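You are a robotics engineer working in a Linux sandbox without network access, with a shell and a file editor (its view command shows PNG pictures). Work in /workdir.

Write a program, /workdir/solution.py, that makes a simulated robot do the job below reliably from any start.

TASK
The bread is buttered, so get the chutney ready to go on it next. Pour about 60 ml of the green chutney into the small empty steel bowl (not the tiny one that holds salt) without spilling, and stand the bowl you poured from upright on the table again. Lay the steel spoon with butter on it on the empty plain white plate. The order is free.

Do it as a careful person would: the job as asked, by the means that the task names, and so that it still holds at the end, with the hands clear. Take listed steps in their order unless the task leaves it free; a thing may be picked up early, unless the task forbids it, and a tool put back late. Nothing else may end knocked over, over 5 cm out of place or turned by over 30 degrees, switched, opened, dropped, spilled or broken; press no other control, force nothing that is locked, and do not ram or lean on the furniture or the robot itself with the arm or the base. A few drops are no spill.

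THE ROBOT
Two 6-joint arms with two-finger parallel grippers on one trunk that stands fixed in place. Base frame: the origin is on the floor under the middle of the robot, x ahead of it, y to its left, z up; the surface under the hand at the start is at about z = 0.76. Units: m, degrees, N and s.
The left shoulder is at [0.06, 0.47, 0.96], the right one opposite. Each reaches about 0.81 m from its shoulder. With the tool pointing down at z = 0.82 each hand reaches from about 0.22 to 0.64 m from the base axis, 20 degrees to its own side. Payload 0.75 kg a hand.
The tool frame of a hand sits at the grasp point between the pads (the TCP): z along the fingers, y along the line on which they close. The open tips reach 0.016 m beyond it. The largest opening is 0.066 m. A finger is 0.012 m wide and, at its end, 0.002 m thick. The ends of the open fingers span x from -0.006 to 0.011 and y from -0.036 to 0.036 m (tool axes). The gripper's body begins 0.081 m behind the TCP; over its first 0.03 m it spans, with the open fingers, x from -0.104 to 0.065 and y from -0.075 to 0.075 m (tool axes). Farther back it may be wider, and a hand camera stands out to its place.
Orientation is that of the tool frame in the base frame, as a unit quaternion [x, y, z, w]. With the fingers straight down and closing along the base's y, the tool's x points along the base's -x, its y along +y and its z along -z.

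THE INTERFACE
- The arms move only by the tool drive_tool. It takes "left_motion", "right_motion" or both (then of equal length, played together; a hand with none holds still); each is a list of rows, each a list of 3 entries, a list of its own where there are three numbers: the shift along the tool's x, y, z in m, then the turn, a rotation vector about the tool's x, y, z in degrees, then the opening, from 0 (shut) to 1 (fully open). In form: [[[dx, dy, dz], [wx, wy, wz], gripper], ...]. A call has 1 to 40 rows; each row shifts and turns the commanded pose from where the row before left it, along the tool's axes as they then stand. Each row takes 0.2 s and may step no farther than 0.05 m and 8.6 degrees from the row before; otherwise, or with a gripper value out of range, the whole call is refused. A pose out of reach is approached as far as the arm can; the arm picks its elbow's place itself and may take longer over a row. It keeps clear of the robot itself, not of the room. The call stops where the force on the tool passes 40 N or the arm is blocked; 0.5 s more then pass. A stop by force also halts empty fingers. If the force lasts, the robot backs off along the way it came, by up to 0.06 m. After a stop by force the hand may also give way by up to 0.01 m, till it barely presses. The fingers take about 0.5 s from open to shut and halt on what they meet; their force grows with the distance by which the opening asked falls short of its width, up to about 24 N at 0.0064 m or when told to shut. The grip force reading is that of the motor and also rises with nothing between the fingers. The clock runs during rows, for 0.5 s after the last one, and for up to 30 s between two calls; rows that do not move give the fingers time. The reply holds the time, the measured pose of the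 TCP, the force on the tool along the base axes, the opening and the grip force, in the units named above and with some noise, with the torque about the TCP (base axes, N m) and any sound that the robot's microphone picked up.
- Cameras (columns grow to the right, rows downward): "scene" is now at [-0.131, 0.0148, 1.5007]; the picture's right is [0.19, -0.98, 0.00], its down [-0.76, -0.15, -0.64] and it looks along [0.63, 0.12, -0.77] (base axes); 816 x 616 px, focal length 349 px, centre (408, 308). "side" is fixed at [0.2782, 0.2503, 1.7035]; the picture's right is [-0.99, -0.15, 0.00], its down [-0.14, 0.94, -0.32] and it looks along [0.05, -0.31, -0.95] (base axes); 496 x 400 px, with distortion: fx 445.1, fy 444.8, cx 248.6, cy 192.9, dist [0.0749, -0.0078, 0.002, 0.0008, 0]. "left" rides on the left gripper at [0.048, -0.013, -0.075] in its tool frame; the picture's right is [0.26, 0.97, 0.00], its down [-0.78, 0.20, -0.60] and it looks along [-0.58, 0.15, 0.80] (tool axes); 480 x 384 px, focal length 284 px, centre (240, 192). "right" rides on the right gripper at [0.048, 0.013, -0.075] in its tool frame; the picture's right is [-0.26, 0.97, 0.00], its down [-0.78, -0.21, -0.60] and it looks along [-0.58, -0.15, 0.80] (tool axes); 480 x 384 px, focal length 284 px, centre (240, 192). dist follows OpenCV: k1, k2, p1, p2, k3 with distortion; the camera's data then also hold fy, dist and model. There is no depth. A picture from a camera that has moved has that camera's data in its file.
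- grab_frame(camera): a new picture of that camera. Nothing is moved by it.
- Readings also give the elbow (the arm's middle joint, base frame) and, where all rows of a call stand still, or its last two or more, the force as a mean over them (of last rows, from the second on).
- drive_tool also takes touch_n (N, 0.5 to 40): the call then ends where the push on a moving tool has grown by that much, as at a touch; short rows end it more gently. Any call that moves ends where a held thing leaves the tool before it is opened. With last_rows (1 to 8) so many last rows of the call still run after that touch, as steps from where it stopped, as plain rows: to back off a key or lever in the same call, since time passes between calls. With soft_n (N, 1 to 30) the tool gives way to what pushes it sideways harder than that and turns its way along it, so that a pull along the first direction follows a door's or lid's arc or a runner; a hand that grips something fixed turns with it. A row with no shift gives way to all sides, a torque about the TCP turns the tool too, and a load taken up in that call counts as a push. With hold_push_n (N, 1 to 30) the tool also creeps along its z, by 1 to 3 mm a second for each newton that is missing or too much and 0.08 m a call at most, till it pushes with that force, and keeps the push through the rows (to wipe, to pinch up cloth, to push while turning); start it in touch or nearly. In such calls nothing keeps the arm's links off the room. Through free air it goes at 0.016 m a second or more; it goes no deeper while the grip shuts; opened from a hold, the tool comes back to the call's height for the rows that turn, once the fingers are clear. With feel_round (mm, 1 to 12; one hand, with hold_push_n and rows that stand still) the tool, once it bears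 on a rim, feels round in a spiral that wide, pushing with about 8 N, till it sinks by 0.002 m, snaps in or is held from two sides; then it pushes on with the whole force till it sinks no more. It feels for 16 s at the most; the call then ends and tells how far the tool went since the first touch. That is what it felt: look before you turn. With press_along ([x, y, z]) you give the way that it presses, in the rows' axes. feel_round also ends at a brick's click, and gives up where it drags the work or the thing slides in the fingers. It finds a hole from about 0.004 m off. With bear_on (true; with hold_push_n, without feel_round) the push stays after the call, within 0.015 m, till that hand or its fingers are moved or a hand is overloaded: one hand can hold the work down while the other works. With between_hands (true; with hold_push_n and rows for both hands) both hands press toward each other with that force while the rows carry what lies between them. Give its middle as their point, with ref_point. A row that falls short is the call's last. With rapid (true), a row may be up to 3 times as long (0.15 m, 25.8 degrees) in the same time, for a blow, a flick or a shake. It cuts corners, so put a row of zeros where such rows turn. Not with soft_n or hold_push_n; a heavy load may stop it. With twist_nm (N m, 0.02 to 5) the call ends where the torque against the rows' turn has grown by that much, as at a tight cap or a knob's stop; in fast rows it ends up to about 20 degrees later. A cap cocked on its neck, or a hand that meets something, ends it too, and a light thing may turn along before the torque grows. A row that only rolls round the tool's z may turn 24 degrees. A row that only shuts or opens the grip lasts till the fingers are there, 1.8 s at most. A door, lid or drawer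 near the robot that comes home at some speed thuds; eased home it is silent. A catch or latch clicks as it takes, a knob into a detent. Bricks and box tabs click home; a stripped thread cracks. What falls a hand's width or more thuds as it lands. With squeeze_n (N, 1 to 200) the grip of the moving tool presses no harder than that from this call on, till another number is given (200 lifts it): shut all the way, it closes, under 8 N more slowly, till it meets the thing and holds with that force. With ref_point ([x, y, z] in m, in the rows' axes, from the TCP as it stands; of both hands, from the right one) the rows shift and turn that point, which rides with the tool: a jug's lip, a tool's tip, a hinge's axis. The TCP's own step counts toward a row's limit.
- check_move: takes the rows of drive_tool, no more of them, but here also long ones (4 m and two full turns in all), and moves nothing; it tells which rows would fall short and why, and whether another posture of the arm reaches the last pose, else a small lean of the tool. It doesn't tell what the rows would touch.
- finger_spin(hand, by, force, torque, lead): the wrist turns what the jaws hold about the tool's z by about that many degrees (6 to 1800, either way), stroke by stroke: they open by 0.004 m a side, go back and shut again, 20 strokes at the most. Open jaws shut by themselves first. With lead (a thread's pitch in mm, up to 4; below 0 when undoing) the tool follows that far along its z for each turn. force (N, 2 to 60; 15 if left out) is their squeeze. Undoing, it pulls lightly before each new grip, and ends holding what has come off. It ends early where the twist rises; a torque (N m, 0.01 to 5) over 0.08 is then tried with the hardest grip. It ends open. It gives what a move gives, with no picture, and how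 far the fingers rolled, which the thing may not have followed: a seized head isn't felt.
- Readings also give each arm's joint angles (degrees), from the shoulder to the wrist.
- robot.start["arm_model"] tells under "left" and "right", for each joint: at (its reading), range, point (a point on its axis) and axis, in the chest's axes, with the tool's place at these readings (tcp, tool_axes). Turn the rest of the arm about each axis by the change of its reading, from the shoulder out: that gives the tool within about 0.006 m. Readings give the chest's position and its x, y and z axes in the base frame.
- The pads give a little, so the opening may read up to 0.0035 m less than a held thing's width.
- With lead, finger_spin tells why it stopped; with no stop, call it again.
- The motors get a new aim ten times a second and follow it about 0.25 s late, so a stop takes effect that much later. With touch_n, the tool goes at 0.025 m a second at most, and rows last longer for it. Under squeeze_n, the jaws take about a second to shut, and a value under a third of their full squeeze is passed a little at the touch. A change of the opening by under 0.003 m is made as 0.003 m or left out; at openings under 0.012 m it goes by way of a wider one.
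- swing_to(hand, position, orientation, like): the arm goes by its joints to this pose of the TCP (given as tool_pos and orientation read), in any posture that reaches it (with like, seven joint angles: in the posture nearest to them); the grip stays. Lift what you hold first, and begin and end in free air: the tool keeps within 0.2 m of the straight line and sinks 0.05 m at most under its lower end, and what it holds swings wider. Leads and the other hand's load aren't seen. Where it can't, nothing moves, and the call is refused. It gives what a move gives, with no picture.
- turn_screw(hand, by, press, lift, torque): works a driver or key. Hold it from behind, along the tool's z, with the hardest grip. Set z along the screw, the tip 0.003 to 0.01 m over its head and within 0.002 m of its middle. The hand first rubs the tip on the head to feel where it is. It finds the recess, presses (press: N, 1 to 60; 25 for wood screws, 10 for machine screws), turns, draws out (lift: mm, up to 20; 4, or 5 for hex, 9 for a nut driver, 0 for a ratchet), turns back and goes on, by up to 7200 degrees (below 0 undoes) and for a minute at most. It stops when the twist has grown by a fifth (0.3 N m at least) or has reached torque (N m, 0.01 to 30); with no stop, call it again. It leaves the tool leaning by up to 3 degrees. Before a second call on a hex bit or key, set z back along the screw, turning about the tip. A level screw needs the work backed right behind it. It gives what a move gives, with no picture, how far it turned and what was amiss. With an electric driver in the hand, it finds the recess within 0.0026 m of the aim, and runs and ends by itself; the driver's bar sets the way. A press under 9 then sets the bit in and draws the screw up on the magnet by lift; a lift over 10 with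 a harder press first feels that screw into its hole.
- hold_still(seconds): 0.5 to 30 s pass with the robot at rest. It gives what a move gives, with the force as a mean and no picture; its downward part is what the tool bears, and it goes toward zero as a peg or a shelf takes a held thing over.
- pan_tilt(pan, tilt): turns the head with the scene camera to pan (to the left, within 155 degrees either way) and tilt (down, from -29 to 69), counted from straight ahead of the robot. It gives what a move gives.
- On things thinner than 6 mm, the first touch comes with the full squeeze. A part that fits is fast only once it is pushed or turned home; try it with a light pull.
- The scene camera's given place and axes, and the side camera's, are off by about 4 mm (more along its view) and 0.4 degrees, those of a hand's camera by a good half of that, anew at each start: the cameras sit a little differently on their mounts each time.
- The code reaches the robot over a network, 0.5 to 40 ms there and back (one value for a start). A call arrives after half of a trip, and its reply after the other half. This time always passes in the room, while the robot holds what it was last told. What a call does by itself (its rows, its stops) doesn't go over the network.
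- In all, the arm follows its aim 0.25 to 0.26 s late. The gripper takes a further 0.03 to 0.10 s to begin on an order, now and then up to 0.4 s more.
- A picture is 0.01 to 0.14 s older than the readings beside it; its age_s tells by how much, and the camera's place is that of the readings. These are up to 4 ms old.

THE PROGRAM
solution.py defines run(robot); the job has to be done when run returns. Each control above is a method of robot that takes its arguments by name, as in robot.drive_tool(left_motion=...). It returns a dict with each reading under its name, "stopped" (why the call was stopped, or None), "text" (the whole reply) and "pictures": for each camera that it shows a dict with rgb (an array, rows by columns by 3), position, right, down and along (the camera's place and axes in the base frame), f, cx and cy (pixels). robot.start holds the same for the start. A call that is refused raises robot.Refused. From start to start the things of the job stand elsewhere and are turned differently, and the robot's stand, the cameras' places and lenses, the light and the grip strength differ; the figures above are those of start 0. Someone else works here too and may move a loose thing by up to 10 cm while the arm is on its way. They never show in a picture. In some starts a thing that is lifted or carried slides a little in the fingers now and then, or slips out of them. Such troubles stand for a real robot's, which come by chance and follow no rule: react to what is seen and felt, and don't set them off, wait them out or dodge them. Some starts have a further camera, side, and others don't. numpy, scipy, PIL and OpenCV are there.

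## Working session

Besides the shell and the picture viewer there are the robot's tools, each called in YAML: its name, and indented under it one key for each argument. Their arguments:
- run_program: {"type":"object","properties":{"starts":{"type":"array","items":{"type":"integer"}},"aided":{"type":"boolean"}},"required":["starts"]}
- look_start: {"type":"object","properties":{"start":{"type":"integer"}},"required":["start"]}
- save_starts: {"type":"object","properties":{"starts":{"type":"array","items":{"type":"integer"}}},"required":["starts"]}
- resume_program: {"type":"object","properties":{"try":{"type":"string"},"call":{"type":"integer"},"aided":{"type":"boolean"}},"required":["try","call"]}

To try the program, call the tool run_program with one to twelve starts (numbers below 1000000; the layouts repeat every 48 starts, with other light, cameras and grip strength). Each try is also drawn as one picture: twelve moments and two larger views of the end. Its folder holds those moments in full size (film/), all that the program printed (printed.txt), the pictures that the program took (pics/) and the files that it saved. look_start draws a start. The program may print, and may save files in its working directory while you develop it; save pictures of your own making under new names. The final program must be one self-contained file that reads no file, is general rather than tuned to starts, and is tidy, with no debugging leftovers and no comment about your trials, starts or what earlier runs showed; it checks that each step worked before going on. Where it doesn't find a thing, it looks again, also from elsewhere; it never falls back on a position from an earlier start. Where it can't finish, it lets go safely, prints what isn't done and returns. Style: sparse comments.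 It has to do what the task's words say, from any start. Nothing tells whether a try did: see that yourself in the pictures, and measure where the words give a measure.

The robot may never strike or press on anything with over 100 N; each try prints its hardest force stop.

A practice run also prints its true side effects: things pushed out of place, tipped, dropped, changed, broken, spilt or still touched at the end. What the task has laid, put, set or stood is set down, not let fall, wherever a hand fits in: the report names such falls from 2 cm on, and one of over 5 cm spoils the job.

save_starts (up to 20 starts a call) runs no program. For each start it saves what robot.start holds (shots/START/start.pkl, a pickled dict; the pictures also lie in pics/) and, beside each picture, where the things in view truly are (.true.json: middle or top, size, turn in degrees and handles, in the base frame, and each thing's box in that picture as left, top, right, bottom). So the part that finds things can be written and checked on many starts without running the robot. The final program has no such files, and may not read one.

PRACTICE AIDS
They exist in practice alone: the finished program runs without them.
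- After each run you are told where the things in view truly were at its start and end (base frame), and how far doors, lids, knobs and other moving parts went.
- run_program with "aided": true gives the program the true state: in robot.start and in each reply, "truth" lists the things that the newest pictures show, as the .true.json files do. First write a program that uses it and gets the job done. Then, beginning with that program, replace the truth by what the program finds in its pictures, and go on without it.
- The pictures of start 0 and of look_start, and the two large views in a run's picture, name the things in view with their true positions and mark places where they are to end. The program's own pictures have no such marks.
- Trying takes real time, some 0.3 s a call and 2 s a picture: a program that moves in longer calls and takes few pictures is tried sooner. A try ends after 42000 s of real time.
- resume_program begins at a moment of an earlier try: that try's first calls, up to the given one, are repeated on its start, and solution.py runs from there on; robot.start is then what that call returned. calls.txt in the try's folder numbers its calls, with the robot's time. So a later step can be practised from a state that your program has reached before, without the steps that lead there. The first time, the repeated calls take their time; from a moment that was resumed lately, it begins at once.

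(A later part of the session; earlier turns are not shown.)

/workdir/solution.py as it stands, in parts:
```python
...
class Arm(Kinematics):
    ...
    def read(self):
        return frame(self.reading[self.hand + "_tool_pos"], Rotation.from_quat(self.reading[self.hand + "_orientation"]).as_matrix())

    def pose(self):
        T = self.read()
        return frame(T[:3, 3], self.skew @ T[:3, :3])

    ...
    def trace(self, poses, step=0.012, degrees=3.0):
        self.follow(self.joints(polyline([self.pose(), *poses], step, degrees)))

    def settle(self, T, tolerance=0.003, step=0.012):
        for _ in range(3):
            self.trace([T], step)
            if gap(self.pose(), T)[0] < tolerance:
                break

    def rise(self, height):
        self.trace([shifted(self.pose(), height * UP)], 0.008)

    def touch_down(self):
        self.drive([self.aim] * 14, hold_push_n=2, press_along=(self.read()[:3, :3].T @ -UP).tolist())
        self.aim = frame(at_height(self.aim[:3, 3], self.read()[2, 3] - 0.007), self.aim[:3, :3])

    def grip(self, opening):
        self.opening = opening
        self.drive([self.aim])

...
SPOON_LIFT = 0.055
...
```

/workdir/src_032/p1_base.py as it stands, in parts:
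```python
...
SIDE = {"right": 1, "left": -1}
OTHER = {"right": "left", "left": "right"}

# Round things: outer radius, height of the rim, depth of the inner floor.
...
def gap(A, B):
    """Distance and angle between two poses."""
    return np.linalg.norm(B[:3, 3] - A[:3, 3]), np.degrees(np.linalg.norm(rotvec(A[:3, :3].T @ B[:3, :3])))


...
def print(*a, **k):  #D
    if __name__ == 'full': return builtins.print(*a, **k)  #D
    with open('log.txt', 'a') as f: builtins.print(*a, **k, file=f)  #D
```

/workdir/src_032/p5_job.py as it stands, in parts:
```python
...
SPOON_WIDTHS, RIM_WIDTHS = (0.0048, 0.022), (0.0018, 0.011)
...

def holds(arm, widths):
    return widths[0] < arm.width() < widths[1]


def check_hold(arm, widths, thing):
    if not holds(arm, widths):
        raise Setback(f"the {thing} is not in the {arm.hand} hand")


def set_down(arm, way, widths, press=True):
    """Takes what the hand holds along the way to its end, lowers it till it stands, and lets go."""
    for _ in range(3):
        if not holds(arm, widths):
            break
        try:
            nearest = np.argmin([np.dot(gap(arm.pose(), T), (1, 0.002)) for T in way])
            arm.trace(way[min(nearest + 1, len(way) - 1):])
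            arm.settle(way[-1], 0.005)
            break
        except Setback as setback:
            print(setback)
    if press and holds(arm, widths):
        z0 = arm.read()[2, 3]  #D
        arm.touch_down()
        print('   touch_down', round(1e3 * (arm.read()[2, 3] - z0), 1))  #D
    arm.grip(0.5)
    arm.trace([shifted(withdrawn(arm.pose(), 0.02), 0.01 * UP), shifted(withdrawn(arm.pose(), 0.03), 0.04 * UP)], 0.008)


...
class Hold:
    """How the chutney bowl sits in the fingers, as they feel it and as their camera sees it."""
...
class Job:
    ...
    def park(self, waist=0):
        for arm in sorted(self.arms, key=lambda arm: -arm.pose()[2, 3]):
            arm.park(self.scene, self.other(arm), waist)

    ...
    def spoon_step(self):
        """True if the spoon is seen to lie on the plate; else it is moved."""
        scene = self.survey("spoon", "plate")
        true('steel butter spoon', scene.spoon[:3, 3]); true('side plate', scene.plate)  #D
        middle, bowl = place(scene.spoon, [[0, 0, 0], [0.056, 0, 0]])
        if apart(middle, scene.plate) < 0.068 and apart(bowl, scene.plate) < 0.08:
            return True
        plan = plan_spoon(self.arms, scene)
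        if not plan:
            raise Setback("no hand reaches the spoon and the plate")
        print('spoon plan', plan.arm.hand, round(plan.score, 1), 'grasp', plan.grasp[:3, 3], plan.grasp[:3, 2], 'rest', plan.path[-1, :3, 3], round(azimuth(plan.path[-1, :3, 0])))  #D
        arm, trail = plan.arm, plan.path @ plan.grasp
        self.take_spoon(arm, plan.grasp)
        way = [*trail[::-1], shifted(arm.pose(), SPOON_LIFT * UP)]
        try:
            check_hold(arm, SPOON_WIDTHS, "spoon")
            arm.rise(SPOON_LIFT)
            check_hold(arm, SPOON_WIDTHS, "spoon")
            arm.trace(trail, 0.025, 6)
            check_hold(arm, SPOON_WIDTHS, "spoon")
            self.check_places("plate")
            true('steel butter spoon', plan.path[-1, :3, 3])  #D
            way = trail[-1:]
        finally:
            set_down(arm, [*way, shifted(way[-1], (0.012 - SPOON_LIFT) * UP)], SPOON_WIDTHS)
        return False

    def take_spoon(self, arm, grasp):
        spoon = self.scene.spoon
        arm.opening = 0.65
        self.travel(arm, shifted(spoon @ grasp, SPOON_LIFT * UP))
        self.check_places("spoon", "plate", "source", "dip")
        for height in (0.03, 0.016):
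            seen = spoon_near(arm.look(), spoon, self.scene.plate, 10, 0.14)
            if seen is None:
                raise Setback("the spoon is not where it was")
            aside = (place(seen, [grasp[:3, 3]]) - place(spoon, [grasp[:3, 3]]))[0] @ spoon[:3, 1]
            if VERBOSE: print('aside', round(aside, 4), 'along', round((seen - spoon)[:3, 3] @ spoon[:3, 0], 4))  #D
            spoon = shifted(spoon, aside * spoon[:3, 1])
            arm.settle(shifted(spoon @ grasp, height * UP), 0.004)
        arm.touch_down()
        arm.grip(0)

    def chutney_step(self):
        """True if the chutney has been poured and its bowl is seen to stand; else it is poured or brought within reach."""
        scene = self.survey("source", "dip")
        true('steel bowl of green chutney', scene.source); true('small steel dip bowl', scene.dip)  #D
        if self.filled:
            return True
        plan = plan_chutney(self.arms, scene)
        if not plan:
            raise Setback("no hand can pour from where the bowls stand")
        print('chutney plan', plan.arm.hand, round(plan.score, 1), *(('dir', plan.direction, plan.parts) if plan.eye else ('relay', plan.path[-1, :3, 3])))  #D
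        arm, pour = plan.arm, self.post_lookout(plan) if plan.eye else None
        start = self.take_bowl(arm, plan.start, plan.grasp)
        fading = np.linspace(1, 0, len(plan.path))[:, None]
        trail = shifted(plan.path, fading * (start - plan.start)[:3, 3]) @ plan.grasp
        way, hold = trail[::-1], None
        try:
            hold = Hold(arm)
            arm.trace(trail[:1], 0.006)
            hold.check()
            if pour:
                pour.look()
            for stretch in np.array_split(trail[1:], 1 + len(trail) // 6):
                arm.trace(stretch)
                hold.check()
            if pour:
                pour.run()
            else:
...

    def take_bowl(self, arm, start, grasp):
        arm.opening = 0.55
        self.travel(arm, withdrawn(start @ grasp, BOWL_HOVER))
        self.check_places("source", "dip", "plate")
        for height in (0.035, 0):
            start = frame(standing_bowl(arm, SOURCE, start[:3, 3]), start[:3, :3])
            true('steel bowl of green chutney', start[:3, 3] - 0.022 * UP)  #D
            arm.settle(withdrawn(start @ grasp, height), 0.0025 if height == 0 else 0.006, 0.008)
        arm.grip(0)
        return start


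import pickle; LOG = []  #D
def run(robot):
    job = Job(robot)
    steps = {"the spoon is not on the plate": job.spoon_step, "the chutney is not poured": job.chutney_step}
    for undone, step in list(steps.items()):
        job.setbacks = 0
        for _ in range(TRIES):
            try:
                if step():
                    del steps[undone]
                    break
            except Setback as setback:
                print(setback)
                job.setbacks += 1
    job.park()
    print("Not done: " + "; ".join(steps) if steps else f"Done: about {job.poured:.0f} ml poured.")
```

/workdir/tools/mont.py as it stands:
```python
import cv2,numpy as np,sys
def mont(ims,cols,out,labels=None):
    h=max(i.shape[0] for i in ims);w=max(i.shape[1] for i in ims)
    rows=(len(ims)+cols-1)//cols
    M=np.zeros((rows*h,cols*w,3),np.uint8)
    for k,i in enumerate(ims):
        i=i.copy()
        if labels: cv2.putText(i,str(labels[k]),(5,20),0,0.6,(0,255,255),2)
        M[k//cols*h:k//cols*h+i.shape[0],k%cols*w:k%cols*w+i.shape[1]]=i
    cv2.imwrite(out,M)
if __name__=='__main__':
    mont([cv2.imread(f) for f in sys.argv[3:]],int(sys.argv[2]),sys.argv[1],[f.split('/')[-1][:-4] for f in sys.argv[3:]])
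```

```bash
cd /workdir && python - <<'P'
s=open('src/p1_base.py').read()
s=s.replace('OTHER = {"right": "left", "left": "right"}\n','')
open('src/p1_base.py','w').write(s)
s=open('src/p5_job.py').read()
def rep(a,b):
    global s
    assert s.count(a)==1,a
    s=s.replace(a,b)
rep('''def holds(arm, widths):
''','''def attempt(action, times=1):
    for _ in range(times):
        try:
            return action()
        except Setback as setback:
            print(setback)


def holds(arm, widths):
''')
rep('''    for _ in range(3):
        if not holds(arm, widths):
            break
        try:
            nearest = np.argmin([np.dot(gap(arm.pose(), T), (1, 0.002)) for T in way])
            arm.trace(way[min(nearest + 1, len(way) - 1):])
            arm.settle(way[-1], 0.005)
            break
        except Setback as setback:
            print(setback)
    if press and holds(arm, widths):
        z0 = arm.read()[2, 3]  #D
        arm.touch_down()
        print('   touch_down', round(1e3 * (arm.read()[2, 3] - z0), 1))  #D
    arm.grip(0.5)
''','''    def carry():
        if holds(arm, widths):
            nearest = np.argmin([np.dot(gap(arm.pose(), T), (1, 0.002)) for T in way])
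            arm.trace(way[min(nearest + 1, len(way) - 1):])
            arm.settle(way[-1], 0.005)

    attempt(carry, 3)
    if press and holds(arm, widths):
        z0 = arm.read()[2, 3]  #D
        attempt(arm.touch_down)
        print('   touch_down', round(1e3 * (arm.read()[2, 3] - z0), 1))  #D
    attempt(lambda: arm.grip(0.5), 3)
''')
rep('''        self.take_spoon(arm, plan.grasp)
''','''        self.reach_spoon(arm, plan.grasp)
''')
rep('''        try:
            check_hold(arm, SPOON_WIDTHS, "spoon")
            arm.rise(SPOON_LIFT)
''','''        try:
            arm.grip(0)
            check_hold(arm, SPOON_WIDTHS, "spoon")
            arm.rise(SPOON_LIFT)
''')
rep('def take_spoon(','def reach_spoon(')
rep('''        arm.touch_down()
        arm.grip(0)

''','''        arm.touch_down()

''')
rep('start = self.take_bowl(','start = self.reach_bowl(')
rep('def take_bowl(','def reach_bowl(')
rep('''0.008)
        arm.grip(0)
        return start
''','''0.008)
        return start
''')
rep('''        try:
            hold = Hold(arm)
''','''        try:
            arm.grip(0)
            hold = Hold(arm)
''')
rep('''    job.park()
    print("Not''','''    attempt(job.park, 3)
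    print("Not''')
open('src/p5_job.py','w').write(s)
P
grep -n "OTHER" src/*.py tools/*.py; bash tools/build.sh final; sed -n '/^def attempt/,/^def standing_bowl/p' solution.py
```

```text
def attempt(action, times=1):
    for _ in range(times):
        try:
            return action()
        except Setback as setback:
            print(setback)


def holds(arm, widths):
    return widths[0] < arm.width() < widths[1]


def check_hold(arm, widths, thing):
    if not holds(arm, widths):
        raise Setback(f"the {thing} is not in the {arm.hand} hand")


def set_down(arm, way, widths, press=True):
    """Takes what the hand holds along the way to its end, lowers it till it stands, and lets go."""
    def carry():
        if holds(arm, widths):
            nearest = np.argmin([np.dot(gap(arm.pose(), T), (1, 0.002)) for T in way])
            arm.trace(way[min(nearest + 1, len(way) - 1):])
            arm.settle(way[-1], 0.005)

    attempt(carry, 3)
    if press and holds(arm, widths):
        attempt(arm.touch_down)
    attempt(lambda: arm.grip(0.5), 3)
    arm.trace([shifted(withdrawn(arm.pose(), 0.02), 0.01 * UP), shifted(withdrawn(arm.pose(), 0.03), 0.04 * UP)], 0.008)


def standing_bowl(arm, bowl, expected):
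```

run_program:
  starts: [60,54]

```text
start 60: the program ran to its end; ended at 256 s after 161 calls; force stops 0; side effects: none; picture: runs/033_start60/film.png
truly, at the start (base frame, m): steel bowl of green chutney middle [0.505, -0.182, 0.782], turned 56.0 degrees; small steel dip bowl middle [0.599, 0.01, 0.778], turned -6.0 degrees; plank table top [0.52, -0.05, 0.76], turned -90.0 degrees; steel butter spoon middle [0.353, -0.181, 0.766], turned 77.0 degrees; side plate middle [0.41, 0.215, 0.77], turned -90.0 degrees; butter-smeared bread slice middle [0.362, 0.017, 0.786]; bread slice middle [0.348, 0.012, 0.773]; speckled side plate middle [0.346, 0.01, 0.769], turned -90.0 degrees; tomato slice middle [0.408, 0.393, 0.774], turned -15.0 degrees; tomato slice middle [0.345, 0.41, 0.767], turned 33.0 degrees; tomato slice middle [0.414, 0.402, 0.767], turned -7.0 degrees
truly, at the end (base frame, m): steel bowl of green chutney middle [0.507, -0.178, 0.782], turned 50.0 degrees; small steel dip bowl middle [0.599, 0.01, 0.778], turned -6.0 degrees; plank table top [0.52, -0.05, 0.76], turned -90.0 degrees; steel butter spoon middle [0.392, 0.179, 0.776], turned 61.0 degrees; side plate middle [0.41, 0.215, 0.77], turned -90.0 degrees; tomato slice middle [0.375, 0.463, 0.768], turned 171.0 degrees; tomato slice middle [0.345, 0.41, 0.767], turned 33.0 degrees; cucumber slice middle [0.366, 0.517, 0.767], turned 151.0 degrees; steel plate of salad slices middle [0.39, 0.455, 0.769], turned -90.0 degrees; cucumber slice middle [0.408, 0.504, 0.771], turned 170.0 degrees; tomato slice middle [0.408, 0.393, 0.774], turned -15.0 degrees; cucumber slice middle [0.414, 0.513, 0.766], turned -95.0 degrees; tomato slice middle [0.414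, 0.402, 0.767], turned -7.0 degrees; cucumber slice middle [0.449, 0.479, 0.766], turned 156.0 degrees; boiled potato slice middle [0.416, 0.648, 0.768], turned 171.0 degrees; lunch box lid middle [0.58, -0.473, 0.827], turned to -0.0 degrees (shut 0.0, open 105.0)
truly, parts that move: lunch box lid turns from 0 (shut) to 105 (open) degrees: -0 at the start, -0 to -0 on the way, -0 at the end; sandwich press lid turns from 0 (shut) to 100 (open) degrees: -0 at the start, -0 to -0 on the way, -0 at the end; tomato ketchup bottle flip lid turns from 0 (shut) to 150 (open) degrees: -0 at the start, -0 to -0 on the way, -0 at the end; dial turns from 0 (shut) to 355 (open) degrees: 0 at the start, 0 to 0 on the way, 0 at the end
the spoon is not in the right hand
Done: about 60 ml poured.

start 54: the program ran to its end; ended at 184 s after 111 calls; force stops 0; side effects: none; picture: runs/033_start54/film.png
truly, at the start (base frame, m): steel bowl of green chutney middle [0.451, -0.208, 0.782], turned 168.0 degrees; small steel dip bowl middle [0.498, -0.074, 0.778], turned 105.0 degrees; plank table top [0.47, -0.1, 0.76], turned -90.0 degrees; steel butter spoon middle [0.303, -0.231, 0.766], turned 77.0 degrees; side plate middle [0.36, 0.165, 0.77], turned -90.0 degrees; butter-smeared bread slice middle [0.312, -0.033, 0.786]; bread slice middle [0.298, -0.038, 0.773]; speckled side plate middle [0.296, -0.041, 0.769], turned -90.0 degrees; tomato ketchup bottle flip lid middle [0.675, -0.35, 0.96], turned to -0.0 degrees (shut 0.0, open 150.0); tomato slice middle [0.358, 0.343, 0.774], turned -15.0 degrees; tomato slice middle [0.364, 0.352, 0.767], turned -7.0 degrees; tomato slice middle [0.295, 0.36, 0.767], turned 33.0 degrees; tomato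 ketchup bottle middle [0.675, -0.35, 0.858], turned -98.0 degrees; block of soft butter middle [0.635, 0.261, 0.777]; lunch box lid middle [0.53, -0.523, 0.827], turned to -0.0 degrees (shut 0.0, open 105.0); tiny steel salt bowl middle [0.652, -0.255, 0.774], turned -90.0 degrees
truly, at the end (base frame, m): steel bowl of green chutney middle [0.452, -0.207, 0.782], turned 169.0 degrees; small steel dip bowl middle [0.498, -0.074, 0.778], turned 105.0 degrees; plank table top [0.47, -0.1, 0.76], turned -90.0 degrees; steel butter spoon middle [0.351, 0.137, 0.777], turned 60.0 degrees; side plate middle [0.36, 0.165, 0.77], turned -90.0 degrees; cucumber slice middle [0.316, 0.466, 0.767], turned 151.0 degrees; cucumber slice middle [0.358, 0.454, 0.771], turned 170.0 degrees; tomato slice middle [0.325, 0.413, 0.768], turned 171.0 degrees; cucumber slice middle [0.364, 0.463, 0.766], turned -95.0 degrees; steel plate of salad slices middle [0.34, 0.405, 0.769], turned -90.0 degrees; tomato slice middle [0.295, 0.36, 0.767], turned 33.0 degrees; cucumber slice middle [0.399, 0.428, 0.766], turned 156.0 degrees; tomato slice middle [0.358, 0.343, 0.774], turned -15.0 degrees; tomato slice middle [0.364, 0.352, 0.767], turned -7.0 degrees; boiled potato slice middle [0.366, 0.598, 0.768], turned 171.0 degrees; lunch box lid middle [0.53, -0.523, 0.827], turned to -0.0 degrees (shut 0.0, open 105.0)
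truly, parts that move: tomato ketchup bottle flip lid turns from 0 (shut) to 150 (open) degrees: -0 at the start, -0 to -0 on the way, -0 at the end; lunch box lid turns from 0 (shut) to 105 (open) degrees: -0 at the start, -0 to -0 on the way, -0 at the end; sandwich press lid turns from 0 (shut) to 100 (open) degrees: -0 at the start, -0 to -0 on the way, -0 at the end; dial turns from 0 (shut) to 355 (open) degrees: 0 at the start, 0 to 0 on the way, 0 at the end
Done: about 60 ml poured.
```

```bash
cd /workdir && cmp solution.py out/clean.py && echo same && ls runs/033_start60 runs/033_start60/film && ls runs/033_start60/pics | wc -l && cat tools/show.py
```

```text
same
runs/033_start60:
calls.txt
film
film.png
pics
printed.txt
solution.py

runs/033_start60/film:
00_0s.png
01_11s.png
02_35s.png
03_44s.png
04_64s.png
05_78s.png
06_105s.png
07_128s.png
08_162s.png
09_191s.png
10_241s.png
11_256s.png
116
import sys,glob,os; sys.path.insert(0,'/workdir/tools')
from mont import *
# show.py run cols scale [patterns...]
run=glob.glob(f'/workdir/runs/{sys.argv[1]}*')[0]; cols=int(sys.argv[2]); sc=float(sys.argv[3])
fs=[]
for p in (sys.argv[4:] or ['']):
    fs+=[f for f in sorted(glob.glob(f'{run}/pics/*{p}*.png')) if p.startswith('000') or not os.path.basename(f).startswith('000')]
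mont([cv2.resize(cv2.imread(f),None,fx=sc,fy=sc,interpolation=cv2.INTER_CUBIC if sc>1 else cv2.INTER_AREA) for f in fs],cols,'/workdir/out/a.png',[os.path.basename(f)[:-4] for f in fs])
print(len(fs))
```

View /workdir/runs/033_start60/film.png

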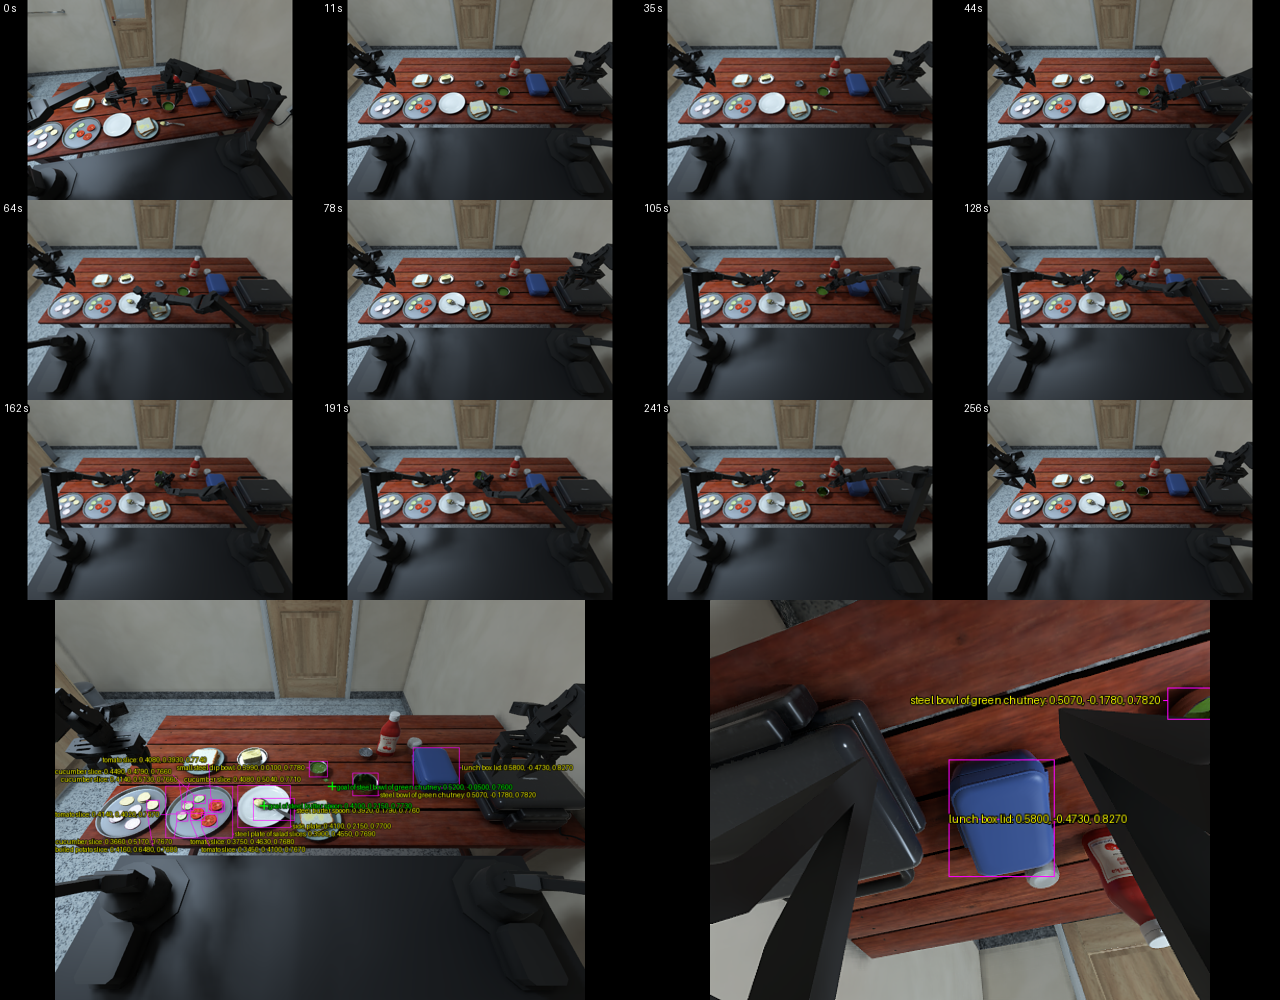

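```bash
cd /workdir && ls runs/033_start60/pics | grep png | head -24 | tr '\n' ' '; sed -n 5,26p runs/033_start60/calls.txt | tr '\n' ';'; cat > tools/ends.py <<'P'
import sys,glob,os,json,cv2,numpy as np
sys.path.insert(0,'/workdir/tools')
from mont import mont
# ends.py RUN... : last scene picture (cropped) and last picture of the watching hand
tiles=[];names=[]
for run in sys.argv[1:]:
    d=f'/workdir/runs/{run}'
    sc=sorted(glob.glob(d+'/pics/*scene.png'))[-1]
    im=cv2.imread(sc); h,w=im.shape[:2]
    tiles.append(cv2.resize(im[int(h*.36):int(h*.68),int(w*.27):int(w*.72)],(440,236),interpolation=cv2.INTER_CUBIC)); names.append(run)
    hand=[f for f in sorted(glob.glob(d+'/pics/*.png')) if 'scene' not in f and 'side' not in f][-1]
    im=cv2.imread(hand); g=im.astype(float)
    tiles.append(cv2.copyMakeBorder(cv2.resize(im,(295,236),interpolation=cv2.INTER_AREA),0,0,0,0,cv2.BORDER_CONSTANT)); names.append(os.path.basename(hand))
pairs=[np.hstack(tiles[i:i+2]) for i in range(0,len(tiles),2)]
mont(pairs,2,'/workdir/out/a.png',names[::2])
P
python - <<'P'
import sys,glob,cv2; sys.path.insert(0,'/workdir/tools')
from mont import mont
fs=[f for f in sorted(glob.glob('/workdir/runs/033_start60/pics/*.png')) if '/000' not in f][:9]
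ims=[]
for f in fs:
    im=cv2.imread(f)
    if 'scene' in f: im=im[220:412,330:570]
    ims.append(cv2.resize(im,(400,320),interpolation=cv2.INTER_CUBIC))
mont(ims,3,'/workdir/out/a.png',[f.split('/')[-1] for f in fs])
P
```

```text
000_left.png 000_right.png 000_scene.png 000_side.png 006_scene.png 009_scene.png 010_right.png 012_right.png 023_scene.png 026_scene.png 027_right.png 029_right.png 037_scene.png 047_scene.png 049_scene.png 053_left.png 055_left.png 058_scene.png 059_right.png 061_right.png 064_right.png 067_right.png 068_left.png 070_right.png 5 18.9 s drive_tool;6 18.9 s grab_frame;7 19.0 s grab_frame;8 20.3 s drive_tool;9 20.3 s grab_frame;10 21.4 s drive_tool;11 22.1 s drive_tool;12 25.4 s drive_tool;13 26.4 s drive_tool;14 27.3 s drive_tool;15 29.6 s drive_tool;16 34.8 s drive_tool;17 35.8 s pan_tilt;18 35.8 s grab_frame;19 43.5 s drive_tool;20 43.5 s grab_frame;21 43.6 s grab_frame;22 44.9 s drive_tool;23 44.9 s grab_frame;24 46.0 s drive_tool;25 49.3 s drive_tool;26 50.2 s drive_tool;
```

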